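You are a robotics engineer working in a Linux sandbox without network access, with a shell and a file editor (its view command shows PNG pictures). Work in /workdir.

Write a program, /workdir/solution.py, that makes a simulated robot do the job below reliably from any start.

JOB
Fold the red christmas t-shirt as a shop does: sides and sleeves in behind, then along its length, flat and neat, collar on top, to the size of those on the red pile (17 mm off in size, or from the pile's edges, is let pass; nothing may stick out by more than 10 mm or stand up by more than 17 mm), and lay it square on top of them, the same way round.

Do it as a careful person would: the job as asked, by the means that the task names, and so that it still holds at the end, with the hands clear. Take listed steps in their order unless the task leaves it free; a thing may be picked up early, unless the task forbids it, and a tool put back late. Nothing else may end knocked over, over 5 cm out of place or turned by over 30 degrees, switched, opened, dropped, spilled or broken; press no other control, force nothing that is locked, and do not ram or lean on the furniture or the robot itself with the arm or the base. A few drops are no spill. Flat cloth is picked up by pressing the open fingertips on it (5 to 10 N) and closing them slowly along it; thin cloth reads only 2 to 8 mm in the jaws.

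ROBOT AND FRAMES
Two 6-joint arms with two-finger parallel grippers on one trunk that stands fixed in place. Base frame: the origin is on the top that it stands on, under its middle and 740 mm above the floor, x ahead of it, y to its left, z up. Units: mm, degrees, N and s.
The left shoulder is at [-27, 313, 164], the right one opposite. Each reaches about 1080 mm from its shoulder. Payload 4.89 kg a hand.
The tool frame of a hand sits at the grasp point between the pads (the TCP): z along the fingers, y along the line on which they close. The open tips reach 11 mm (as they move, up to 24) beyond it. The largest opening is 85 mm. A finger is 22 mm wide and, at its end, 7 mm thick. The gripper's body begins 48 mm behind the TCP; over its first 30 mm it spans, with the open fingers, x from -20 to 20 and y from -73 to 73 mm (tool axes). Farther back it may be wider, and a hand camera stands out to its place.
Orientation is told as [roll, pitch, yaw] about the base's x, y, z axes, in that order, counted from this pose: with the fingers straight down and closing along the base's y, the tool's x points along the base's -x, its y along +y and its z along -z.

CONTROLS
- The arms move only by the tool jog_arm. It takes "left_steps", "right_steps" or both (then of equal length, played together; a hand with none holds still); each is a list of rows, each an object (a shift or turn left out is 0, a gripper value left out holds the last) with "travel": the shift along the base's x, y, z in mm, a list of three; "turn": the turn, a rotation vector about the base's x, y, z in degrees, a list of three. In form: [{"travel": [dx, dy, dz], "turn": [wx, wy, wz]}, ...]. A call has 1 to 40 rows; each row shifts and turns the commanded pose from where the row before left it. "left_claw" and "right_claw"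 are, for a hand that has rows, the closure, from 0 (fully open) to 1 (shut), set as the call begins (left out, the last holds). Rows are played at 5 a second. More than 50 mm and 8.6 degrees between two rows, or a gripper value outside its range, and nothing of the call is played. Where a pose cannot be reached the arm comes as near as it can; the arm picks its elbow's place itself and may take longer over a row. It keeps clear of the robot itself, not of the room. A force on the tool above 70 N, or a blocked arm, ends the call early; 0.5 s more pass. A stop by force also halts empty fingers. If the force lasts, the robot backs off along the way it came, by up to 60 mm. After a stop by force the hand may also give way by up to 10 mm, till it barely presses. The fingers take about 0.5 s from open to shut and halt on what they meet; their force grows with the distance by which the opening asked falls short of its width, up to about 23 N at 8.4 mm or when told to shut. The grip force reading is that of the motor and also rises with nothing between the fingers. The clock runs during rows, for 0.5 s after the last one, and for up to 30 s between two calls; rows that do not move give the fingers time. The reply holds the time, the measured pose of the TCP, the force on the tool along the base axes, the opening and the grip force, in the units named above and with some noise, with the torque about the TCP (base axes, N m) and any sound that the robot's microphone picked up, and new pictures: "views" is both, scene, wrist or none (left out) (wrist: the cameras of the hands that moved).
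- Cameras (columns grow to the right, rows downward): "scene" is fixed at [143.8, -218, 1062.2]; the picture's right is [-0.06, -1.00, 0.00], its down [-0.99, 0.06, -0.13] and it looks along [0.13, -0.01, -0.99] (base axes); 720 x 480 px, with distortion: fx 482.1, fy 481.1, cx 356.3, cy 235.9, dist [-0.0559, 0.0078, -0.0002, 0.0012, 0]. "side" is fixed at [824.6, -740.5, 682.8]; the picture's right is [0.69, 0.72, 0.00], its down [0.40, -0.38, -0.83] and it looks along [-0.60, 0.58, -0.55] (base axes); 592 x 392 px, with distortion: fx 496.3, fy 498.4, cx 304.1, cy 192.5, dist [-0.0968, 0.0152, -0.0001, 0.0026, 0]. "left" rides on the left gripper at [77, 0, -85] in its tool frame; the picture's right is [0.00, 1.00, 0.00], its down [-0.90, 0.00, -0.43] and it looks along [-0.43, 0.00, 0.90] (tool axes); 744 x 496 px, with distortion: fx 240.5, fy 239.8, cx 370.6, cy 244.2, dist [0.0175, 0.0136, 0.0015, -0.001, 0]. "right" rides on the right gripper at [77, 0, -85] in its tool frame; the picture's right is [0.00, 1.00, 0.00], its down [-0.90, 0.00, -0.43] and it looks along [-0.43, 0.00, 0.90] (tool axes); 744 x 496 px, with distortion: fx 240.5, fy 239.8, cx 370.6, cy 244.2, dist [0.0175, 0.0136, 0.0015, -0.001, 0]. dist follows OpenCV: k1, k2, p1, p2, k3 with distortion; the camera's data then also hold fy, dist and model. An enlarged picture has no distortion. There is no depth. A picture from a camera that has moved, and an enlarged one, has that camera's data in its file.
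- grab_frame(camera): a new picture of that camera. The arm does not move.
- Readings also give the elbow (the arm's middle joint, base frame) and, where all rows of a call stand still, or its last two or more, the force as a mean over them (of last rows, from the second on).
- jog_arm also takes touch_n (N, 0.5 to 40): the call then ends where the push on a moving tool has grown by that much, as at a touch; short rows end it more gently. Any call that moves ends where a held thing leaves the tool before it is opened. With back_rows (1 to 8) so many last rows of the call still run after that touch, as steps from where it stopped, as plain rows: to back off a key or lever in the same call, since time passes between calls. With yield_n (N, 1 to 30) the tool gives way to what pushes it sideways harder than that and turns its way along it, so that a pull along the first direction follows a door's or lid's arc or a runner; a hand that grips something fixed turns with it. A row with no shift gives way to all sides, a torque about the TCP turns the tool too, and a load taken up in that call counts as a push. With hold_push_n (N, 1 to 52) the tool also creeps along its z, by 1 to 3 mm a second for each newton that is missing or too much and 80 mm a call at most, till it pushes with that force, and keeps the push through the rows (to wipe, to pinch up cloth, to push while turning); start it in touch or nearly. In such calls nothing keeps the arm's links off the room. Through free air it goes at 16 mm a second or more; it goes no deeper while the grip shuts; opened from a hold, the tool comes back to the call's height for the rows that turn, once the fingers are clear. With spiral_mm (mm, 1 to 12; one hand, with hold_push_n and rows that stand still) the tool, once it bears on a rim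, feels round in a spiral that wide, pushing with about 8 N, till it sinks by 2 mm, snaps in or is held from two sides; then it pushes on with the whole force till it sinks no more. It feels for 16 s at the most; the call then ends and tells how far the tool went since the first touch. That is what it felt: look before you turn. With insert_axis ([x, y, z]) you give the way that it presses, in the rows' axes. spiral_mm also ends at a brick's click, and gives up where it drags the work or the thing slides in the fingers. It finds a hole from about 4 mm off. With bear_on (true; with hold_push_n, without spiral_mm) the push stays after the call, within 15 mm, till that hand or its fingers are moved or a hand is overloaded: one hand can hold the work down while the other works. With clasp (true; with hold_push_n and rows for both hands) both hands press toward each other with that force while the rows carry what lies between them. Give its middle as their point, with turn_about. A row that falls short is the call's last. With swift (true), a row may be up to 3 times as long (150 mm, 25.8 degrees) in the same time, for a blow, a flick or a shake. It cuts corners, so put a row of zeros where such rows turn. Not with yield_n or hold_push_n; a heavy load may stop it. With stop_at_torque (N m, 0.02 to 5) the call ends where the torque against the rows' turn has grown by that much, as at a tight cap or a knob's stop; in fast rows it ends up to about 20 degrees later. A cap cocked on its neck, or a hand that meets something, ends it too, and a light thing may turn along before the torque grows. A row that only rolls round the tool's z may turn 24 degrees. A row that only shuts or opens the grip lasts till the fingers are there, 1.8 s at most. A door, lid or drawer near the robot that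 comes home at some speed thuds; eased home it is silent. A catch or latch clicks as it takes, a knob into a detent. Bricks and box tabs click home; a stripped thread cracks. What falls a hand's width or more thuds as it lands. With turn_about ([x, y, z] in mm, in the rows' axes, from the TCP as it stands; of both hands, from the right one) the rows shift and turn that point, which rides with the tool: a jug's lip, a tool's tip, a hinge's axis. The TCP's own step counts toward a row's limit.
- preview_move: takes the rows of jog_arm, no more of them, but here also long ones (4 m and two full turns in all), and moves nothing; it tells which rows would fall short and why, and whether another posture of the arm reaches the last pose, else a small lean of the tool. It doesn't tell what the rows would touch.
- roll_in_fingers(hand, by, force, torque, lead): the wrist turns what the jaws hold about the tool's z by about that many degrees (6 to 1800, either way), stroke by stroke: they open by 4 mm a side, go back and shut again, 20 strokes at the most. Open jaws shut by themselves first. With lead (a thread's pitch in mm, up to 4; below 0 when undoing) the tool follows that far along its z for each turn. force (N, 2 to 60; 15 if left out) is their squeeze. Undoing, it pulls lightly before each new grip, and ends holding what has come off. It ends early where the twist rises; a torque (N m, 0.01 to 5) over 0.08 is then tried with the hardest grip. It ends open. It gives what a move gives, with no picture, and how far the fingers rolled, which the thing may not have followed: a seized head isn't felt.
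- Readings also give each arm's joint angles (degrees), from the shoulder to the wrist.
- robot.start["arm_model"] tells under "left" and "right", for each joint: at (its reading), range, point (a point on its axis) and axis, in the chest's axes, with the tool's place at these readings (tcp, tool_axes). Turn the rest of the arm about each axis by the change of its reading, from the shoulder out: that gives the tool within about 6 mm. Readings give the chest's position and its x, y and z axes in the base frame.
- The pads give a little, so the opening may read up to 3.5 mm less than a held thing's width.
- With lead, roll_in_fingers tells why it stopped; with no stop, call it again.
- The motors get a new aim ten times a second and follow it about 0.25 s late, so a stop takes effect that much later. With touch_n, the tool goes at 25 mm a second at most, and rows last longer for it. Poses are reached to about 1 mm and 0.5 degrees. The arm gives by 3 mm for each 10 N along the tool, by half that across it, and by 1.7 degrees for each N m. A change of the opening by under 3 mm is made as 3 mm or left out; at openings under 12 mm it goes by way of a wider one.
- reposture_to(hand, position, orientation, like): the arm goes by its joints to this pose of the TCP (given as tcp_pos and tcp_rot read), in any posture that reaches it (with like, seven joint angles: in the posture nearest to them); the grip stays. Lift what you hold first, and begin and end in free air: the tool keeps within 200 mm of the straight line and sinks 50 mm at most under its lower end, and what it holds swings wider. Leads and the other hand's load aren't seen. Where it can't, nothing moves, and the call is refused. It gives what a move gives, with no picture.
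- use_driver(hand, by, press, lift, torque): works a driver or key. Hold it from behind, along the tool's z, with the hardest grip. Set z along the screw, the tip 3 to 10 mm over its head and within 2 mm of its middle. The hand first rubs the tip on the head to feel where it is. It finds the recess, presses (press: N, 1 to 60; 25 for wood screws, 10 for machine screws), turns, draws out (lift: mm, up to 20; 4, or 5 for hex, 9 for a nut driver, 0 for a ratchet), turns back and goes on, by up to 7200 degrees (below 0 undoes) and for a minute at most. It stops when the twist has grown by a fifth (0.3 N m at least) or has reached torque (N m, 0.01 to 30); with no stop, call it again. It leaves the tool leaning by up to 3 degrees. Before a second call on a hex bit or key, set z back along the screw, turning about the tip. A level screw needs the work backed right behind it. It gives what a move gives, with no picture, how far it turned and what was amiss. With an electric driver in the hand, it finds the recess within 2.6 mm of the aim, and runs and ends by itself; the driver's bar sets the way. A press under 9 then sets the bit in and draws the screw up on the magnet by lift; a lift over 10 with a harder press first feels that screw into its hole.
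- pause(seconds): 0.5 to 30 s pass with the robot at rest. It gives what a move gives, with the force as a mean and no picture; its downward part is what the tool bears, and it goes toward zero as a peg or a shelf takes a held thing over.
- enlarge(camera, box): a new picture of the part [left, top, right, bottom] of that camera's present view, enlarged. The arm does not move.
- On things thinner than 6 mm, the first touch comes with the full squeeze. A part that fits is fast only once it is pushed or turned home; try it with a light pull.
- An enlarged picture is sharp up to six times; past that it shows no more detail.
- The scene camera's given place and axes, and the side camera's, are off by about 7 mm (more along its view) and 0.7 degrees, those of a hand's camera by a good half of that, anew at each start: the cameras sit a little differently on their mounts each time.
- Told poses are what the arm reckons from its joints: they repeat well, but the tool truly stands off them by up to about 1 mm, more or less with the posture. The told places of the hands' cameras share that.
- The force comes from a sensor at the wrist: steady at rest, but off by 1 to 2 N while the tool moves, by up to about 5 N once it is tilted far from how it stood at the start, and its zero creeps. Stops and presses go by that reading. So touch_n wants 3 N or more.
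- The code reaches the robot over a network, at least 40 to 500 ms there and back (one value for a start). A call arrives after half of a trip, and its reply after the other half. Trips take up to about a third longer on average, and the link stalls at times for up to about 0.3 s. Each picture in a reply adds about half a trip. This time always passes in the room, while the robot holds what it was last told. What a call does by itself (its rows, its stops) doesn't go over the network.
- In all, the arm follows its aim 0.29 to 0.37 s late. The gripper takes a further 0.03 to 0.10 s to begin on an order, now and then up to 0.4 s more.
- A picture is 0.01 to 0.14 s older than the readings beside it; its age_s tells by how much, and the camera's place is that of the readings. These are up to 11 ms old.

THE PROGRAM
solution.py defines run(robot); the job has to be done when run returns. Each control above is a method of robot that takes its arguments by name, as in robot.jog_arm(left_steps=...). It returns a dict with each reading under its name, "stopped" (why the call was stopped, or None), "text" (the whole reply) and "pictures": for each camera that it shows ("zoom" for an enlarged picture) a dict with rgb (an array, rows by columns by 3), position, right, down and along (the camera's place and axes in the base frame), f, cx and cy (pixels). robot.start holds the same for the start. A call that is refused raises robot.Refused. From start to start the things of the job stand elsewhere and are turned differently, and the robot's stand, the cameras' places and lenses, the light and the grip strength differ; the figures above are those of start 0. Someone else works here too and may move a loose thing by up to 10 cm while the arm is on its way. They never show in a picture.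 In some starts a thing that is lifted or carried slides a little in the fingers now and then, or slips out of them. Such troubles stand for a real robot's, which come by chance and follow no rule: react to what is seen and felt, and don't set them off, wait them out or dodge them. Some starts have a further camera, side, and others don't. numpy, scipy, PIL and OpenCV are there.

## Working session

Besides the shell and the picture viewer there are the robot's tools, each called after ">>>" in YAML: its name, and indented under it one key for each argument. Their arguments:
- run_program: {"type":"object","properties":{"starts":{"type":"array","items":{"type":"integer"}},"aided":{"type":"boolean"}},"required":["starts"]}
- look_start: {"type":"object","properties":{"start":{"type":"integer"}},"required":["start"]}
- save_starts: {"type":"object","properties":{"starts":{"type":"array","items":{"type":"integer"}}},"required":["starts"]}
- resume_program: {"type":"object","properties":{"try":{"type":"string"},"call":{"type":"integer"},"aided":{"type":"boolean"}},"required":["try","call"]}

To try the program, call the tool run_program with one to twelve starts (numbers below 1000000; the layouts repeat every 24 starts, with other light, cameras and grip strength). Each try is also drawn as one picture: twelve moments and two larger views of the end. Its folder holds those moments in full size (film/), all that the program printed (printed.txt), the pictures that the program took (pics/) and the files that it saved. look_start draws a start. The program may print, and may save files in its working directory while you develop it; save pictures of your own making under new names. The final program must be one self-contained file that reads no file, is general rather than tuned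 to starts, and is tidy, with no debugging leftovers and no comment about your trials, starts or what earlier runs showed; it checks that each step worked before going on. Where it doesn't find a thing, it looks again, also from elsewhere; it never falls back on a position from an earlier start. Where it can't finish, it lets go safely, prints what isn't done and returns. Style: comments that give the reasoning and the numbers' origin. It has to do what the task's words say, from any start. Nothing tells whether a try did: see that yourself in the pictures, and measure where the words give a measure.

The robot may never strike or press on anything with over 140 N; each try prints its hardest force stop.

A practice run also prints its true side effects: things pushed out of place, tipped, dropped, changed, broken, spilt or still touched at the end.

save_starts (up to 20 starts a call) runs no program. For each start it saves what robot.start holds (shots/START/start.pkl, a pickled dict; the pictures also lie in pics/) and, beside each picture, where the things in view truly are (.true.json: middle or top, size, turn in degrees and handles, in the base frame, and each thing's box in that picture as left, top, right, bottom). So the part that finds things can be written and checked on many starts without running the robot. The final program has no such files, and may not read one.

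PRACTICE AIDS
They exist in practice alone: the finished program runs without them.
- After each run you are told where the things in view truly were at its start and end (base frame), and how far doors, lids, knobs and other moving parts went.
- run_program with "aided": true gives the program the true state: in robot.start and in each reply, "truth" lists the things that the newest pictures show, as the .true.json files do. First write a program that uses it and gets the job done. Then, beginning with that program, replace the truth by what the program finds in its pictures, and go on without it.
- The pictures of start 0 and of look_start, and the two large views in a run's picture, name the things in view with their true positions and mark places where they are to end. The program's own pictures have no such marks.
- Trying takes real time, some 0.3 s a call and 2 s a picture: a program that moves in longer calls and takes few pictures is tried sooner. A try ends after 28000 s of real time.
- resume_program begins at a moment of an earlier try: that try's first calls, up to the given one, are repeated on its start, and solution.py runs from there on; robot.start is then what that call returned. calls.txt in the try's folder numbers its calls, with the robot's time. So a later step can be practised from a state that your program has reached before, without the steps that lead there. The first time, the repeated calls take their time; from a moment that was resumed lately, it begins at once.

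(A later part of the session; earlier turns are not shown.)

```bash
cd /workdir; ls; ls runs | tail -30; wc -l src/*.py e10.py
```

```text
arm.py
e1.py
e10.py
e2.py
e3.py
e4.py
e5.py
e6.py
e7.py
e8.py
e9.py
fake.py
fit.pkl
fit0.py
fit1.py
fit2.py
last.sh
lg.py
lib0.py
lib1.py
lib2.py
mont.py
pics
runs
shots
solution.py
src
start0
t1.py
t2.py
util.py
v
010_start112
010_start136
010_start16
010_start160
010_start184
010_start20
010_start208
010_start232
010_start40
010_start44
010_start64
010_start88
011_start0
011_start1
011_start24
011_start25
011_start48
011_start49
012_start0
012_start13
012_start16
012_start19
012_start20
012_start24
012_start30
012_start40
012_start6
012_start64
012_start8
012_start88
   38 src/a_head.py
  188 src/b_arm.py
  176 src/c_move.py
   13 src/dev.py
  146 e10.py
  561 total
```

```bash
cd /workdir; cat src/a_head.py src/b_arm.py src/c_move.py src/dev.py
```

```text
import numpy as np
import cv2
from scipy import ndimage, optimize
from scipy.spatial.transform import Rotation

HANDS = ("left", "right")
UP = np.array([0.0, 0.0, 1.0])


class Trouble(Exception):
    """A step did not work; the caller looks again and decides anew."""


def unit(v):
    v = np.asarray(v, float)
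    return v / (np.linalg.norm(v, axis=-1, keepdims=True) + 1e-9)


def heading(degrees):
    return np.stack([np.cos(np.radians(degrees)), np.sin(np.radians(degrees))], -1)


def angle(v):
    return np.degrees(np.arctan2(v[..., 1], v[..., 0]))


def wrap(degrees):
    return (degrees + 180) % 360 - 180


def across(v):
    """v turned a quarter turn anticlockwise."""
    return np.stack([-v[..., 1], v[..., 0]], -1)


def length(v):
    return np.linalg.norm(v, axis=-1)


# ---------------------------------------------------------------------------
# The arms' shape. A hand's pose is six numbers: the place of the shut
# fingertips, the yaw, and the lean (degrees towards x and y) of the wrist.
# ---------------------------------------------------------------------------

TIP = 24.0                      # shut fingertips beyond the TCP (data sheet)
BASES = np.array([[60.0, 420.0, 0.0], [60.0, -420.0, 0.0]])
# Link lengths as robot.start["arm_model"] gives them.
SHOULDER_Z, UPPER_ARM, FOREARM, WRIST_OFFSET, WRIST_LINK, TOOL_LINK = 164, 425, 392.2, 133.3, 100, 242
MARGIN = 12.0                   # free room asked round every link


def tool_axes(pose):
    yaw, lean = np.radians(pose[..., 3]), np.radians(pose[..., 4:6])
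    tilt = length(lean)[..., None] + 1e-9
    k = np.concatenate([across(lean), 0 * tilt], -1) / tilt

    def tilted(x, y):
        v = np.stack([x, y, 0 * x], -1)
        along = (k * v).sum(-1, keepdims=True)
        return v * np.cos(tilt) + np.cross(k, v) * np.sin(tilt) + k * along * (1 - np.cos(tilt))

    x, y = tilted(-np.cos(yaw), -np.sin(yaw)), tilted(-np.sin(yaw), np.cos(yaw))
    return x, y, np.cross(x, y)


def tcp_frame(pose):
    """The TCP's place, and its turn counted from the fingers-down pose."""
    x, y, z = tool_axes(pose)
    return pose[..., :3] - TIP * z, Rotation.from_matrix(np.stack([-x, y, -z], -1))


# Each link is a row of balls: (name, radius, count). The radii are those at
# which preview_move begins to report that the arm would meet the robot.
LINKS = [("shoulder", 90, 2), ("upper", 70, 8), ("elbow", 55, 3), ("forearm", 48, 9),
         ("wrist1", 44, 4), ("wrist2", 44, 3), ("wrist3", 44, 3), ("body", 38, 2),
         ("knuckles", 15, 5), ("finger", 11, 3), ("finger", 11, 3), ("camera", 15, 2)]
BALL_LINK = np.array([name for name, _, n in LINKS for _ in range(n)])
BALL_RADIUS = np.array([float(r) for _, r, n in LINKS for _ in range(n)])
# The robot's fixed parts: both bases, and the foot, bracket and pole between them.
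STAND = [((60, 420, 20), (60, 420, 175), 100, 3), ((60, -420, 20), (60, -420, 175), 100, 3),
         ((0, 0, 10), (0, 0, 50), 55, 2), ((-80, 0, 78), (25, 0, 78), 28, 4),
         ((-8, 0, 80), (-200, 0, 790), 38, 18)]
STAND_BALLS = np.concatenate([np.linspace(a, b, n) for a, b, _, n in STAND])
STAND_RADIUS = np.array([float(r) for _, _, r, n in STAND for _ in range(n)])


def arm_shape(hand, pose, gap):
    """The arm's balls, and how far (about mm) its joints are from their ends."""
    x, y, z = tool_axes(pose)
    side = (-1, 1)[hand]
    tcp = pose[..., :3] - TIP * z
    wrist3 = tcp - TOOL_LINK * z
    out = (wrist3 - BASES[hand])[..., :2]
    swing = angle(out) - side * np.degrees(np.arcsin(np.minimum(WRIST_OFFSET / length(out), 1)))
    ahead = np.concatenate([heading(swing), 0 * swing[..., None]], -1)
    inward = side * np.cross(UP, ahead)
    link = unit(side * np.cross(z, inward))
    wrist2 = wrist3 - WRIST_LINK * link
    shoulder = BASES[hand] + SHOULDER_Z * UP + 0 * tcp
    far, high = ((wrist2 - shoulder) * ahead).sum(-1), (wrist2 - shoulder)[..., 2]
    reach = np.hypot(far, high)
    rise = np.arctan2(high, far) + np.arccos(np.clip(
        (UPPER_ARM ** 2 + reach ** 2 - FOREARM ** 2) / (2 * UPPER_ARM * reach), -1, 1))
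    elbow = shoulder + UPPER_ARM * (np.cos(rise)[..., None] * ahead + np.sin(rise)[..., None] * UP)
    wrist1 = wrist2 - WRIST_OFFSET * inward
    roll = np.degrees(np.arctan2(-(y * link).sum(-1), -(x * link).sum(-1)))
    roll = pose[..., 3] - swing + wrap(roll - pose[..., 3] + swing)
    knuckle, finger, end = (42 + 18 * gap / 85) * y, (gap / 2 + 6) * y, (12 - 12 * gap / 85) * z
    ends = [(shoulder + 70 * inward, shoulder + 142 * inward),
            (shoulder + 138 * inward, elbow + 138 * inward),
            (elbow + 150 * inward, elbow + 7 * inward), (elbow + 7 * inward, wrist1 + 7 * inward),
            (wrist1 - 10 * inward, wrist2), (wrist2 - 20 * link, wrist3 - 30 * link),
            (wrist3 - 15 * z, tcp - 165 * z), (tcp - 130 * z, tcp - 95 * z),
            (tcp - 63 * z - knuckle, tcp - 63 * z + knuckle),
            (tcp - 35 * z + finger, tcp + end + finger), (tcp - 35 * z - finger, tcp + end - finger),
            (tcp + 80 * x - 92 * z, tcp + 50 * x - 110 * z)]
    balls = np.concatenate([np.linspace(a, b, n, axis=-2) for (a, b), (_, _, n) in zip(ends, LINKS)], -2)
    # A nearly straight elbow is slow, and the last joint ends at 175 degrees.
    slack = np.stack([810 - reach, reach - 130, 2 * (172 - np.abs(roll)), 2 * (165 - np.abs(swing))], -1)
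    return balls, slack


def least_distances():
    """For each ball of the arms, how near each ball of the robot may come."""
    n = len(BALL_RADIUS)
    least = np.tile(BALL_RADIUS, 2)[:, None] + np.r_[BALL_RADIUS, BALL_RADIUS, STAND_RADIUS]
    root = np.isin(BALL_LINK, ("shoulder", "upper"))
    hand = ~root & ~np.isin(BALL_LINK, ("elbow", "forearm", "wrist1"))
    tested = np.zeros(least.shape, bool)
    tested[:n, n:2 * n] = True
    for k in (0, n):
        tested[k:k + n, k:k + n] = np.outer(hand, root)
        tested[k:k + n, 2 * n:] = ~root[:, None]
    least[:n, n:2 * n] += 10        # two arms that move together lag unequally
    return np.where(tested, least, -1e3)


LEAST = least_distances()
IS_FINGER = np.tile(BALL_LINK == "finger", 2)


def crowding(poses, gaps, walls):
    """For pairs of poses [n, 2, 6]: a penalty for links that come nearer than
    MARGIN to anything, its slope by each pose, and each pair's least room."""
    nudged = poses[None] + 0.1 * np.r_[np.zeros((1, 6)), np.eye(6)][:, None, None]
    shapes = [arm_shape(h, nudged[:, :, h], gaps[h]) for h in (0, 1)]
    balls = np.concatenate([s[0][0] for s in shapes], 1)
    count, n = balls.shape[:2]
    others = np.concatenate([balls, np.broadcast_to(STAND_BALLS, (count,) + STAND_BALLS.shape)], 1)
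    square = ((balls ** 2).sum(-1)[:, :, None] + (others ** 2).sum(-1)[:, None]
              - 2 * balls @ others.transpose(0, 2, 1))
    s, i, j = np.nonzero(square < np.maximum(LEAST + MARGIN, 0) ** 2 - 1e-3)
    apart = balls[s, i] - others[s, j]
    depth = LEAST[i, j] + MARGIN - length(apart)
    push = np.zeros(others.shape)
    np.add.at(push, (s, i), -2 * depth[:, None] * unit(apart))
    np.add.at(push, (s, j), 2 * depth[:, None] * unit(apart))
    push, penalty, worst = push[:, :n], (depth ** 2).sum(), np.zeros(count)
    np.maximum.at(worst, s, depth)
    radius = np.tile(BALL_RADIUS, 2)
    for normal, offset in walls + [(-UP, 0.0)]:
        depth = np.maximum(balls @ normal + radius + MARGIN - offset, 0)
        if normal[2]:
            depth[:, IS_FINGER] = 0
        push += 2 * depth[..., None] * normal
        penalty, worst = penalty + (depth ** 2).sum(), np.maximum(worst, depth.max(1))
    slope = np.zeros(poses.shape)
    for h, (moved, slack) in enumerate(shapes):
        depth = np.maximum(MARGIN - slack[0], 0)
        penalty, worst = penalty + (depth ** 2).sum(), np.maximum(worst, depth.max(1))
        slope[:, h] = 10 * (np.einsum("ksbx,sbx->sk", moved[1:] - moved[0], push[:, h * n // 2:(h + 1) * n // 2])
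                            - np.einsum("ksb,sb->sk", slack[1:] - slack[0], 2 * depth))
    return penalty, slope, MARGIN - worst


# How far a waypoint may give to make room, at the same cost each: mm in x, y,
# z, then degrees of yaw, of lean across and of lean along the closing line.
PINCHING = (0, 0, 0, 5, 12, 4)
HOLDING = (0, 0, 0, 5, 15, 15)
ALOFT = (0, 0, 0, 12, 30, 30)
VIEWING = (25, 25, 15, 15, 5, 5)
PASSING = (100, 100, 30, 60, 30, 30)
IDLE = (150, 150, 80, 90, 30, 30)


def at(place, z, yaw, lean=(0, 0), give=HOLDING):
    """A waypoint: a pose, followed by how far it may give."""
    return np.r_[place[0], place[1], z, yaw, lean, give].astype(float)


def make_room(way, gaps, walls):
    """Bend waypoints [n, 2, 12] as little as needed for the whole way to be
    free. Gives the poses, the cost of the bending and the least room."""
    wish, count = way[..., :6], len(way)
    basis = np.einsum("nhk,kl->nhkl", way[..., 6:], np.eye(6))
    basis[..., 4, 4:] = way[..., 10:11] * heading(wish[..., 3])
    basis[..., 5, 4:] = way[..., 11:12] * heading(wish[..., 3] + 90)
    step = np.diff(wish, axis=0)
    travel = length(step[..., :3]) + 2 * length(step[..., 3:])
    along = np.concatenate([[0]] + [k + np.arange(1, m + 1) / m for k, m in
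                                    enumerate(np.ceil(travel.max(1) / 70 + 0.1))])
    blend = np.maximum(1 - np.abs(along[:, None] - np.arange(count)), 0)
    # A change of 10 degrees in 100 mm costs as much as one unit of give.
    stiff = np.r_[0, 0, 0, 0.3, 1, 1] / (travel[..., None] + 10)

    def bent(x):
        return np.einsum("nhk,nhkl->nhl", x.reshape(count, 2, 6), basis)

    def cost(x):
        bend = bent(x)
        penalty, slope, _ = crowding(np.einsum("sn,nhk->shk", blend, wish + bend), gaps, walls)
        slope = np.einsum("sn,shk->nhk", blend, slope) / 4
        change = np.diff(bend, axis=0)
        slope[1:] += 2 * stiff * change
        slope[:-1] -= 2 * stiff * change
        return (x @ x + penalty / 4 + (stiff * change ** 2).sum(),
                2 * x + np.einsum("nhl,nhkl->nhk", slope, basis).ravel())

    best = optimize.minimize(cost, np.zeros(count * 12), jac=True, method="L-BFGS-B",
                             options={"maxiter": 90, "ftol": 1e-4})
    poses = wish + bent(best.x)
    room = crowding(np.einsum("sn,nhk->shk", blend, poses), gaps, walls)[2]
    if not way[0, :, 6:].any():     # from a tight place, any way that is no tighter will do
        room = room - min(room[0] - 1, 0)
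    return poses, best.fun, room.min()


# ---------------------------------------------------------------------------
# Moving the arms
# ---------------------------------------------------------------------------

OPEN = 85.0                     # the largest opening
CLEAR = 90.0                    # fingertips this high pass over any heap of one shirt


def parked(hand, yaw=0.0):
    """Out of the way: ahead of the arm's own base and above all cloth."""
    return at((390, BASES[hand, 1]), 260, yaw, give=IDLE)


class Arms:
    """Both arms, with the poses and openings that were last asked of them."""

    def __init__(self, robot):
        self.robot, self.reply = robot, robot.start
        self.poses, self.gaps, self.holding, self.walls = np.zeros((2, 6)), [OPEN, OPEN], [], []
        self.read_back()

    def reading(self, hand, name):
        return np.asarray(self.reply[HANDS[hand] + "_" + name], float)

    def read_back(self):
        """Take the measured poses for the commanded ones."""
        for hand in (0, 1):
            turn = Rotation.from_euler("xyz", self.reading(hand, "tcp_rot"), degrees=True)
            back = turn.apply(UP)
            lean = unit(back[:2]) * np.degrees(np.arccos(min(back[2], 1)))
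            yaw = (Rotation.from_rotvec([*across(lean), 0], degrees=True).inv() * turn).as_rotvec(degrees=True)[2]
            yaw = self.poses[hand, 3] + wrap(yaw - self.poses[hand, 3])
            self.poses[hand] = np.r_[self.reading(hand, "tcp_pos") - TIP * back, yaw, lean]

    def here(self, hand, shift=(0, 0, 0), give=HOLDING):
        return np.r_[self.poses[hand] + np.r_[shift, 0, 0, 0], give]

    def plan(self, tracks):
        """A free way from here through {hand: waypoints}; a hand without a
        track steps aside if it is empty and in the way."""
        count = len(next(iter(tracks.values())))
        way = []
        for hand in (0, 1):
            aside = HOLDING if hand in self.holding or self.poses[hand, 2] < CLEAR - 5 else (150, 150, 0, 90, 30, 30)
            way.append([self.here(hand, give=np.zeros(6))]
                       + list(tracks.get(hand, [self.here(hand, give=aside)] * count)))
        return make_room(np.stack(way, 1), self.gaps, self.walls)

    def jog(self, rows, gaps=(), **options):
        for hand in dict(gaps):
            self.gaps[hand] = gaps[hand]
        for hand in rows:
            options[HANDS[hand] + "_steps"] = rows[hand]
            options[HANDS[hand] + "_claw"] = 1 - self.gaps[hand] / OPEN
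        self.reply = self.robot.jog_arm(**options)
        trace_reply(self)  # DEV

    def play(self, poses, step=45, gaps=(), **options):
        """Go through pairs of poses, by at most `step` mm a row."""
        rows, frames = [[], []], [tcp_frame(p) for p in self.poses]
        for start, end in zip([self.poses] + list(poses), poses):
            change = end - start
            turn = np.abs(change[:, 3]) + length(change[:, 4:])
            count = int(np.ceil(max((length(change[:, :3]) + 0.45 * turn).max() / step, turn.max() / 8)))
            for k in range(1, count + 1):
                for hand in (0, 1):
                    place, rot = tcp_frame(start[hand] + change[hand] * k / count)
                    rows[hand].append({"travel": (place - frames[hand][0]).tolist(),
                                       "turn": (rot * frames[hand][1].inv()).as_rotvec(degrees=True).tolist()})
                    frames[hand] = place, rot
        for hand in (0, 1):
            rows[hand] += [{}] * options.get("rest", not rows[hand])
        options.pop("rest", None)
        self.poses = poses[-1].copy()
        for k in range(0, len(rows[0]), 40):
            self.jog({hand: rows[hand][k:k + 40] for hand in (0, 1)}, gaps, **options)
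            if self.reply["stopped"] or "out of reach" in self.reply["text"]:
                self.read_back()
                if "touch_n" in options and self.reply["stopped"]:
                    return
                raise Trouble("a move ended early: %s" % (self.reply["stopped"] or "out of reach"))

    def move(self, tracks, **options):
        poses, _, room = self.plan(tracks)
        if room < 0:
            raise Trouble("there is no free way")
        self.play(poses[1:], **options)

    def shift(self, shifts, **options):
        """Short straight moves: {hand: [dx, dy, dz]}."""
        self.move({hand: [self.here(hand, shift)] for hand, shift in shifts.items()}, **options)

    def travel(self, goals, **options):
        """Empty hands go up, over and to {hand: waypoint}; where that way is
        barred, they go by their parking places."""
        rise = {h: self.here(h, (0, 0, max(0, CLEAR - self.poses[h, 2])), ALOFT) for h in goals}
        tries = []
        for detour in (0, 1, 2):
            tracks = {}
            for h, goal in goals.items():
                via = [np.r_[rise[h][:6] + (goal - rise[h])[:6] * t, PASSING] for t in (1 / 3, 2 / 3)]
                for point in via:
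                    point[2], point[8] = max(point[2], CLEAR + 20) + 120 * (detour == 1), 0
                    if detour == 2:
                        point[:3] = parked(h)[:3]
                tracks[h] = [rise[h], *via, goal]
            poses, cost, room = self.plan(tracks)
            if room >= 0:
                tries.append((cost, detour, poses))
                if cost < 15:
                    break
        if not tries:
            raise Trouble("there is no free way")
        self.play(min(tries)[2][1:], **options)

    def choose(self, tracks, gap, hands=None):
        """Share out one or two tracks among the hands. The jaws close the same
        way at yaws half a turn apart, so those are tried too. Gives
        (cost, {hand: poses}, hands) of the least strained choice, or None."""
        best = None
        for order in hands or ([(0, 1), (1, 0)] if len(tracks) == 2 else [(0,), (1,)]):
            turned = []
            for hand, track in zip(order, tracks):
                track = np.array(track)
                options = [track + np.eye(12)[3] * 180 * k for k in range(-3, 4)]
                turned.append([t for t in options if arm_shape(hand, t[:, :6], gap)[1][:, 2].min() > -20])
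            for picks in ([(a, b) for a in turned[0] for b in turned[1]] if len(order) == 2 else zip(turned[0])):
                way = [np.tile(self.here(h) if h in self.holding else parked(h), (len(picks[0]), 1)) for h in (0, 1)]
                for hand, track in zip(order, picks):
                    way[hand] = track
                poses, cost, room = make_room(np.stack(way, 1), [gap, gap], self.walls)
                cost += sum(abs(poses[0, h, 3] - self.poses[h, 3]) for h in order) / 200
                if room >= 4 and (best is None or cost < best[0]):
                    best = cost, poses, order
        return best

    def pinch(self, choice, gap, surface=0.0):
        """Press the open fingertips on the cloth at the choice's first poses, and shut them."""
        _, poses, hands = choice
        goals = {h: np.r_[poses[0, h, :2], CLEAR, poses[0, h, 3:], ALOFT] for h in hands}
        for other in {0, 1} - set(hands) - set(self.holding):
            goals[other] = np.r_[poses[0, other], IDLE]
        self.travel(goals, gaps={h: gap for h in hands})

        def down_to(z):
            target = self.poses.copy()
            for h in hands:
                # A leaning fingertip (22 mm wide) touches with its corner, and
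                # open fingers are shorter than shut ones by about gap^2 / 900.
                lean = np.radians(poses[0, h, 4:])
                sideways = abs(lean @ heading(poses[0, h, 3]))
                lengthways = abs(lean @ heading(poses[0, h, 3] + 90))
                target[h] = poses[0, h]
                target[h, 2] = z + surface + 11 * sideways + (gap / 2 + 5) * lengthways - gap ** 2 / 900
            return target

        self.play([down_to(30), down_to(8), down_to(1)])
        for _ in range(3):
            # The arm gives 0.3 mm a newton; 5 to 10 N are wanted.
            missing = {h: 6.5 - self.reading(h, "wrist_force")[2] for h in hands}
            if max(missing.values()) < 3.5:
                break
            target = self.poses.copy()
            for h in hands:
                target[h, 2] -= 0.3 * missing[h]
            self.play([target])
        target = self.poses.copy()
        target[list(hands), 2] += gap ** 2 / 900
        self.play([target], gaps={h: 0.0 for h in hands}, rest=1)
        self.holding += list(hands)

    def release(self, hands, gap=25.0):
        self.play([self.poses], gaps={h: gap for h in hands})
        self.holding = [h for h in self.holding if h not in hands]

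import os, time, traceback, pickle
START=int(os.getcwd().split('start')[-1]) if 'start' in os.getcwd() else 0
LAY=START%24; VAR=START//24
def log(*a):
    with open('log.txt','a') as f: print(*[np.round(x,1).tolist() if isinstance(x,(np.ndarray,float)) else x for x in a],file=f)
def trace_reply(s):
    l=s.reply; I=lambda v:str([int(round(x)) for x in v]).replace(' ','')
    names=[f.name for f in traceback.extract_stack()[-6:-2] if f.name not in ('play','move','jog','run','job','shift')]
    log('  ','/'.join(names[-2:]),l['time_s'],*[f"| {I(s.poses[k])} F{I(l[h+'_wrist_force'])} {l[h+'_finger_gap']}/{l[h+'_grip_force']:.0f}" for k,h in enumerate(HANDS)],'top',l['truth'][0].get('top_z') if l.get('truth') else '')
    ex=[x for x in l['text'].split('\n') if not x.startswith(('left_','right_','chest','time_s','left joints','right joints','stops so','picture'))]
    if ex: log('    !',str(ex)[:260])
    if l.get('truth'):
        t=l['truth'][0]; log('    T',t.get('own_corners'),t.get('neck'),t.get('lies_open'),t.get('top_z'))
```

```bash
cd /workdir; cat e10.py; cat util.py mont.py
```

```text
def proj(p,X):
    X=np.asarray(X,float)-p['position']
    z=X@p['along']; z=np.where(z<1,1,z); x=X@p['right']/z; y=X@p['down']/z
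    k1,k2,p1,p2,k3=p.get('dist',np.zeros(5)); r2=np.minimum(x*x+y*y,6); d=1+k1*r2+k2*r2*r2+k3*r2**3
    xd=x*d+2*p1*x*y+p2*(r2+2*x*x); yd=y*d+p1*(r2+2*y*y)+2*p2*x*y
    return np.stack([p['f']*xd+p['cx'],p.get('fy',p['f'])*yd+p['cy']],-1)
S=1.5; X1,Y1=700,700
GX,GY=np.meshgrid(np.arange(X1,-200,-S),np.arange(Y1,-700,-S),indexing='ij')
def ortho(p,z=0):
    uv=proj(p,np.stack([GX,GY,np.full_like(GX,z)],-1)).astype(np.float32)
    return cv2.remap(p['rgb'],uv[...,0],uv[...,1],cv2.INTER_LINEAR)
def redmask(im):
    f=cv2.GaussianBlur(im.astype(np.float32),(0,0),1); r,g,b=f[...,0],f[...,1],f[...,2]
    return (r-np.maximum(g,b))/(r+8)>.3
PILES={0:(128,219,116),1:(194,184,114),6:(308,364,91),7:(218,152,65),8:(145,-207,-95),13:(176,-175,-72),16:(267,-276,-99),20:(264,-224,-70),19:(297,217,88),14:(251,-272,-74),23:(264,-119,-109)}
PC=np.array(PILES.get(LAY,(0,0,0))[:2],float); CP=heading(PILES.get(LAY,(0,0,0))[2]+90.)
def blob(p,near,z=3,name=None,cut=True,half=200):
    im=ortho(p,z); m=ndimage.binary_fill_holes(ndimage.binary_opening(redmask(im)))
    if cut:
        pts=np.array([[*(PC+CP*a*125+across(CP)*b*107),zz] for a in(-1,1) for b in (-1,1) for zz in (0,44)]); c=p['position']
        g=c+(pts-c)*((z-c[2])/(pts[:,2]-c[2]))[:,None]; k=np.zeros(m.shape,np.uint8)
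        cv2.fillConvexPoly(k,cv2.convexHull(np.stack([(Y1-g[:,1])/S,(X1-g[:,0])/S],-1).astype(np.int32)),1); m&=k==0; m=ndimage.binary_opening(m,iterations=4)
    lab,n=ndimage.label(m); d=np.hypot(GX-near[0],GY-near[1]); d[~m]=1e9; m=lab==lab.flat[d.argmin()]
    c=max(cv2.findContours(m.astype(np.uint8),0,1)[0],key=len)[:,0]
    C=np.stack([X1-c[:,1]*S,Y1-c[:,0]*S],-1)
    if name:
        cx,cy=((c.min(0)+c.max(0))/2).astype(int)+250; im=np.pad(im,((250,250),(250,250),(0,0)))
        cv2.imwrite(name+'.png',im[cy-half:cy+half,cx-half:cx+half,::-1])
    return C
def rect(C,hint):
    (c,sz,a)=cv2.minAreaRect(C.astype(np.float32)); e=max((heading(a+k*90.) for k in range(4)),key=lambda v:v@hint); n=across(e)
    return np.array(c),e,np.array((np.ptp(C@e),np.ptp(C@n)))
def zoom(A,c,half=220,name=None,cam='side'):
    p=A.robot.start['pictures'].get(cam)
    if p is None: return
    X=np.array([*c,20])[:3]-p['position']; z=X@p['along']
    u=p['cx']+p['f']*(X@p['right'])/z; v=p['cy']+p['f']*(X@p['down'])/z; d=half*p['f']/z; H,W=p['rgb'].shape[:2]
    try:
        q=A.robot.enlarge(camera=cam,box=[int(max(0,u-d)),int(max(0,v-d*.67)),int(min(W,u+d)),int(min(H,v+d*.67))])
        if name: cv2.imwrite(name+'.png',q['pictures']['zoom']['rgb'][:,:,::-1])
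    except Exception as e: log('zoom',str(e)[:100])
def look(A,c,z=330,hand=None):
    if hand is None: hand=int(c[1]<0)
    G={hand:at((min(c[0]+z*.35,WALL-130),c[1]),z,0,(15,0),VIEWING)}
    if 1-hand not in A.holding: G[1-hand]=parked(1-hand,np.clip(A.poses[1-hand,3],-100,100))
    A.travel(G,gaps={hand:OPEN},rest=1); A.read_back()
    return A.robot.grab_frame(camera=HANDS[hand])['pictures'][HANDS[hand]]
def T(A): return np.array(A.reply['truth'][0]['own_corners'])[:,:2]
def top(A): return A.reply['truth'][0]['top_z']
FAMA=LAY in (0,1,2,3,4,6,7,12,19,21); SG=-1 if FAMA else 1
WALL={16:655,20:665,8:640,13:545}.get(LAY,2000 if FAMA else 560)
EDGE=450 if FAMA else WALL
def must(c):
    if c is None: raise Trouble('no choice')
    log('choice',float(c[0]),c[2]); return c
def follow(A,c,a=1,b=None,**k):
    P=c[1][a:b].copy()
    for h in {0,1}-set(c[2]): P[:,h]=c[1][a:b,h]
    A.play(P,**k)
def tips(A):
    t=A.robot.start['truth'][0]
    c=np.array(t['centre'][:2]); n=np.array(t['neck'][:2])
    a=np.arctan2(*(n-c)[::-1])-np.arctan2(113,21)
    M=np.array([[np.cos(a),-np.sin(a)],[np.sin(a),np.cos(a)]])
    return c+M@(np.array([300,14])-[227,110]),np.degrees(a)
def stretch(A,most,rise=0):
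    d=unit(A.poses[0,:2]-A.poses[1,:2]); k=(most-length(A.poses[0,:2]-A.poses[1,:2]))/2
    A.shift({0:(*(d*k),0),1:(*(-d*k),0)},step=8,touch_n=3)
    A.read_back(); s=length(A.poses[0,:2]-A.poses[1,:2]); log('span',float(s)); return s
def unfold(A):
    p2,ya=tips(A); b=max(SG*(PC+CP*i*120+across(CP)*j*100)[1] for i in (-1,1) for j in (-1,1)); log('b',float(b))
    c=must(A.choose([[at(p2,0,ya+90,give=PINCHING),at(p2,120,ya+90,give=ALOFT)]],45,[(1,)])); A.pinch(c,45,2)
    y0=SG*(b+100) if not FAMA else -120; x0=min(380,EDGE-110); yw=90 if A.poses[1,3]>0 else -90
    A.move({1:[A.here(1,(0,0,130),ALOFT)]+[at((x0,y0+dy),z,yw,give=ALOFT) for dy,z in ((0,540),(0,490),(-50,430),(-150,340),(-250,300))]})
    p=look(A,(x0-40,y0+40),280,0); C=blob(p,(x0,y0-50),name='a0'); C=C[C[:,1]>y0-120]
    k=C[C[:,1].argmax()]; log('tail',k,T(A)); d=unit(C[length(C-k)<50].mean(0)-k)
    c=must(A.choose([[at(k+d*12,0,angle(d)+90,give=PINCHING)]],40,[(0,)])); A.pinch(c,40)
    yc=SG*(b+215); ys=[np.round(A.poses[h,3]/180-.5)*180+90 for h in (0,1)]; xs=min(EDGE-100,400)
    A.move({h:[A.here(h,(0,0,100*(1-h)),ALOFT),at((xs,yc+(210,-210)[h]),380,ys[h],give=ALOFT)] for h in (0,1)})
    s=stretch(A,520)/2-6; xh=min(EDGE-50,430)
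    A.move({h:[at((xh+dx,yc+(1,-1)[h]*(s-k)),z,ys[h],give=ALOFT) for dx,z,k in ((min(50,WALL-60-xh),360,0),(min(40,WALL-60-xh),310,0),(-90,220,0),(-190,100,0),(-235,30,35))] for h in (0,1)})
    A.release([0,1])
    return b
def hem_lay(A,b,along_u,drag):
    C=T(A); e=unit(C[1]-C[0]); n=across(e); n*=np.sign(n@(C[2:].mean(0)-C[0]))
    op=30; g=[C[0]+e*10+n*7,C[1]-e*10+n*7] if along_u else [C[0]+e*12+n*10,C[1]-e*12+n*10]
    yaw=angle(e)+90*along_u
    H=np.array([300 if FAMA else min(320,WALL-230),SG*(b+35)]); xe=min(370,WALL-200); a=unit(np.array([xe,H[1]+SG*450])-H)
    rot=wrap(angle(-a)-angle(n)); log('rot',float(rot)); M=lambda v,t:v*np.cos(np.radians(t))+across(v)*np.sin(np.radians(t))
    mid=(g[0]+g[1])/2; top_=H+a*(410+drag); tr=[]
    for k in (0,1):
        o=unit(g[k]-mid); f=M(o,rot)*143
        tr.append([at(g[k],0,yaw,give=PINCHING),at(mid+n*60+o*135,150,yaw,give=ALOFT),at((mid+n*100+top_)/2+M(o,rot/2)*135,450,yaw+rot/2,give=ALOFT),at(top_+f*.94,440,yaw+rot,give=ALOFT),at(H+f,8,yaw+rot)])
    c=must(A.choose(tr,op)); A.pinch(c,op); follow(A,c,1,4)
    s=stretch(A,330)/2-3; zoom(A,(*top_,250),330,'b0')
    tr={}
    for h in (0,1):
        f=unit(A.poses[h,:2]-A.poses[1-h,:2])*s; y=A.poses[h,3]
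        tr[h]=[at(H+a*d+f,z,c[1][-1,h,3],give=ALOFT if z>50 else HOLDING) for d,z in ((410+drag,395),(310+drag*.5,340),(170,190),(50,50),(0,8))]
    A.move(tr,step=35); A.release([0,1]); log('laid',top(A),T(A))
    return H
def side_fold(A,near,sleeve_at,wipe,xc=None):
    C=T(A); H=C[:2].mean(0); e=unit(C[1]-C[0]); a=across(e); a*=np.sign(a[1]*SG); n=across(a); n*=np.sign(n[0])*(-1 if near else 1)
    hem=C[:2][(C[:2]@n).argmax()]; tip=C[2:][(C[2:]@n).argmax()]; op=30; hw=length(C[1]-C[0])/2
    u,v=((236,101),(213,136))[sleeve_at]; sl=tip+n*(u-247)-a*(v-95)
    if sl[0]>EDGE-25: k=sl[0]-EDGE+25; sl=sl-n*k; u-=k
    g=[hem-n*10+a*9,sl]; U=[hw-10-op/2,u-op/2]; V=[411,v]; yaw=angle(n)+90
    H1,a1,n1=H+n*(op/2+4),a,n
    if xc: a1=np.array([0.,SG]); n1=np.array([-1.,0]); H1=np.array([xc,H[1]])
    y1=yaw+wrap(angle(n1)-angle(n)); uf=92; tr=[]
    for k in (0,1):
        L=U[k]-uf; pt=lambda u:H1+n1*u+a1*(420-V[k]); hz=min(.8*L,75)
        tr.append([at(g[k],0,yaw,give=PINCHING),at(g[k],18,yaw),at(pt(U[k]),18,y1),at(pt(uf+.5*L),10+.7*hz,y1),at(pt(uf-.1*L),10+hz,y1),at(pt(uf-.7*L),10+.5*hz,y1),at(pt(uf-L),9,y1)])
    c=must(A.choose(tr,op)); A.pinch(c,op); follow(A,c,step=25); A.release([0,1],30)
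    if wipe: A.shift({h:(*(-n1*35),-2) for h in (0,1)},step=12)
def job(A):
    A.walls=[(np.array([1.,0,0]),WALL),(np.array([0,SG,0.]),690.)]+[(np.array([-1.,0,0]),240.)]*FAMA
    along_u,sleeve_at,wipe,drag,pick=VARS[START]
    b=unfold(A); blob(look(A,(320,SG*(b+215))),(330,SG*(b+215)),name='a1')
    H=hem_lay(A,b,along_u,drag); mid=H+[0,SG*210]
    blob(look(A,mid,380),mid,name='b1')
    side_fold(A,True,sleeve_at,wipe,255 if FAMA else None); blob(look(A,mid),mid,name='c0'); log('fold1',top(A))
    side_fold(A,False,sleeve_at,wipe); B=blob(look(A,mid-[40,0],280),mid,name='c1'); zoom(A,mid,250,'c2')
    c,e,sz=rect(B,np.array([0,-SG])); log('strip',c,e,sz,top(A)); n=across(e); op=34
    hem=c+e*sz[0]/2; D=110; e1=np.array([0.,-SG]); hem1=np.array([290,hem[1]-SG*D]); F=hem1-e1*(sz[0]-224); L=sz[0]-224-12-op/2; tr=[]; yaw=angle(e)+90; y1=yaw+wrap(angle(e1)-angle(e))
    for sg in (-1,1):
        o=across(e1)*sg*70
        tr.append([at(hem-e*12+n*sg*70,0,yaw,give=PINCHING),at(hem-e*20+n*sg*70,60,yaw),at(F+e1*(L-8)+o,60,y1),at(F+e1*L*.4+o,105,y1),at(F-e1*L*.3+o,105,y1),at(F-e1*L*.8+o,60,y1),at(F-e1*(L+2)+o,20,y1)])
    ch=must(A.choose(tr,op)); A.pinch(ch,op,2); follow(A,ch,step=30); A.release([0,1],30)
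    if wipe: A.shift({h:(*(-e1*30),-2) for h in (0,1)},step=12)
    mid=F-e1*112; B=blob(look(A,mid,230),mid,z=8,name='d0',half=130); zoom(A,mid,180,'d1')
    c,e,sz=rect(B,e1); log('packet',c,e,sz,top(A)); n=across(e); rot=wrap(angle(CP)-angle(e)); M=lambda v,t:v*np.cos(np.radians(t))+across(v)*np.sin(np.radians(t))
    op=44; tr=[]; Lp=sz[0]-14-op/2+8 if pick else sz[0]-16
    for sg in (-1,1):
        o=n*sg*(68 if pick else sz[1]/2-16); g=c+e*(sz[0]/2-(14 if pick else 16)); yaw=angle(e)+90*pick; o1=o if pick else n*sg*(sz[1]/2-16-op/2+4)
        t=[at(g+o,0,yaw,give=PINCHING),at(g-e*20+o1,70,yaw),at(c+o1,200,yaw,give=ALOFT),at(c+o1,290,yaw,give=ALOFT),at((c+PC+CP*140)/2+M(o1,rot/2),290,yaw+rot/2,give=ALOFT)]
        t+=[at(PC+CP*(114-d)+M(o1,rot),44+z,yaw+rot,give=ALOFT if z>80 else HOLDING) for d,z in ((-25,Lp+25),(-25,Lp-12),(50,Lp-55),(Lp*.75,Lp*.33),(Lp,8))]
        tr.append(t)
    ch=must(A.choose(tr,op)); A.pinch(ch,op,4); follow(A,ch,1,6,step=35,rest=2); zoom(A,(*(PC+CP*130),170),230,'e0'); follow(A,ch,6,step=25); A.release([0,1],30)
    B=blob(look(A,PC+[20,0],260),PC,z=50,name='e1',cut=False,half=130); zoom(A,PC,170,'e2'); log('final',*rect(B,CP),PC,top(A))
VARS={16:(1,0,1,60,1),40:(1,1,1,60,0),64:(0,0,0,60,1),88:(1,1,0,100,0),20:(1,0,0,60,1),8:(0,1,1,60,0),13:(1,0,1,40,1),0:(1,0,1,60,1),24:(1,1,0,60,0),6:(1,0,1,100,1),30:(0,1,1,100,0),19:(1,1,1,60,1)}
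def run(robot):
    t0=time.time()
    try: job(Arms(robot))
    except Exception as e: log(traceback.format_exc()[-700:]); print('EXC',str(e)[:150])
    log('real',time.time()-t0)
import pickle,json,cv2,numpy as np
def load(i): return pickle.load(open(f'shots/{i}/start.pkl','rb'))
def loadpic(base):
    p=json.load(open(base+'.json')); p={k:(np.array(v) if isinstance(v,list) else v) for k,v in p.items()}
    p['rgb']=cv2.imread(base+'.png')[:,:,::-1].copy(); return p
def proj(p,X):
    X=np.asarray(X,float)-p['position']
    z=X@p['along']; z=np.where(z<1,1,z); x=X@p['right']/z; y=X@p['down']/z
    k1,k2,p1,p2,k3=p.get('dist',np.zeros(5)); r2=np.minimum(x*x+y*y,6); d=1+k1*r2+k2*r2*r2+k3*r2**3
    xd=x*d+2*p1*x*y+p2*(r2+2*x*x); yd=y*d+p1*(r2+2*y*y)+2*p2*x*y
    return np.stack([p['f']*xd+p['cx'],p.get('fy',p['f'])*yd+p['cy']],-1)
def ortho(p,x0=-450,x1=750,y0=-750,y1=750,s=2.5,z=0):
    xs=np.arange(x1,x0,-s); ys=np.arange(y1,y0,-s)
    X,Y=np.meshgrid(xs,ys,indexing='ij'); uv=proj(p,np.stack([X,Y,np.full_like(X,z)],-1)).astype(np.float32)
    return cv2.remap(p['rgb'][:,:,::-1],uv[...,0],uv[...,1],cv2.INTER_LINEAR)
def gridded(p,x0,x1,y0,y1,s=0.7,z=0,step=50,gain=1.0):
    im=ortho(p,x0,x1,y0,y1,s,z); im=np.clip(im*gain,0,255).astype(np.uint8); ov=im.copy()
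    for x in range(int(np.ceil(x0/step))*step,int(x1),step): cv2.line(ov,(0,int((x1-x)/s)),(4000,int((x1-x)/s)),(0,255,0),1); cv2.putText(im,str(x),(0,int((x1-x)/s)),0,.5,(255,0,0))
    for y in range(int(np.ceil(y0/step))*step,int(y1),step): cv2.line(ov,(int((y1-y)/s),0),(int((y1-y)/s),4000),(0,255,0),1); cv2.putText(im,str(y),(int((y1-y)/s),15),0,.5,(255,0,0))
    return cv2.addWeighted(im,.75,ov,.25,0)
import sys,cv2,numpy as np
def mont(files,out,cols=4,w=480,labels=None):
    ims=[]
    for i,f in enumerate(files):
        im=cv2.imread(f) if isinstance(f,str) else f
        h=int(im.shape[0]*w/im.shape[1]); im=cv2.resize(im,(w,h),interpolation=cv2.INTER_AREA)
        cv2.putText(im,labels[i] if labels else (f[-34:] if isinstance(f,str) else str(i)),(3,14),0,0.45,(0,255,255),1)
        ims.append(im)
    H=max(i.shape[0] for i in ims)
    ims=[np.pad(i,((0,H-i.shape[0]),(0,0),(0,0))) for i in ims]
    while len(ims)%cols: ims.append(np.zeros_like(ims[0]))
    cv2.imwrite(out,np.vstack([np.hstack(ims[i:i+cols]) for i in range(0,len(ims),cols)]))
if __name__=='__main__':
    mont(sys.argv[4:],sys.argv[1],int(sys.argv[2]),int(sys.argv[3]))
```

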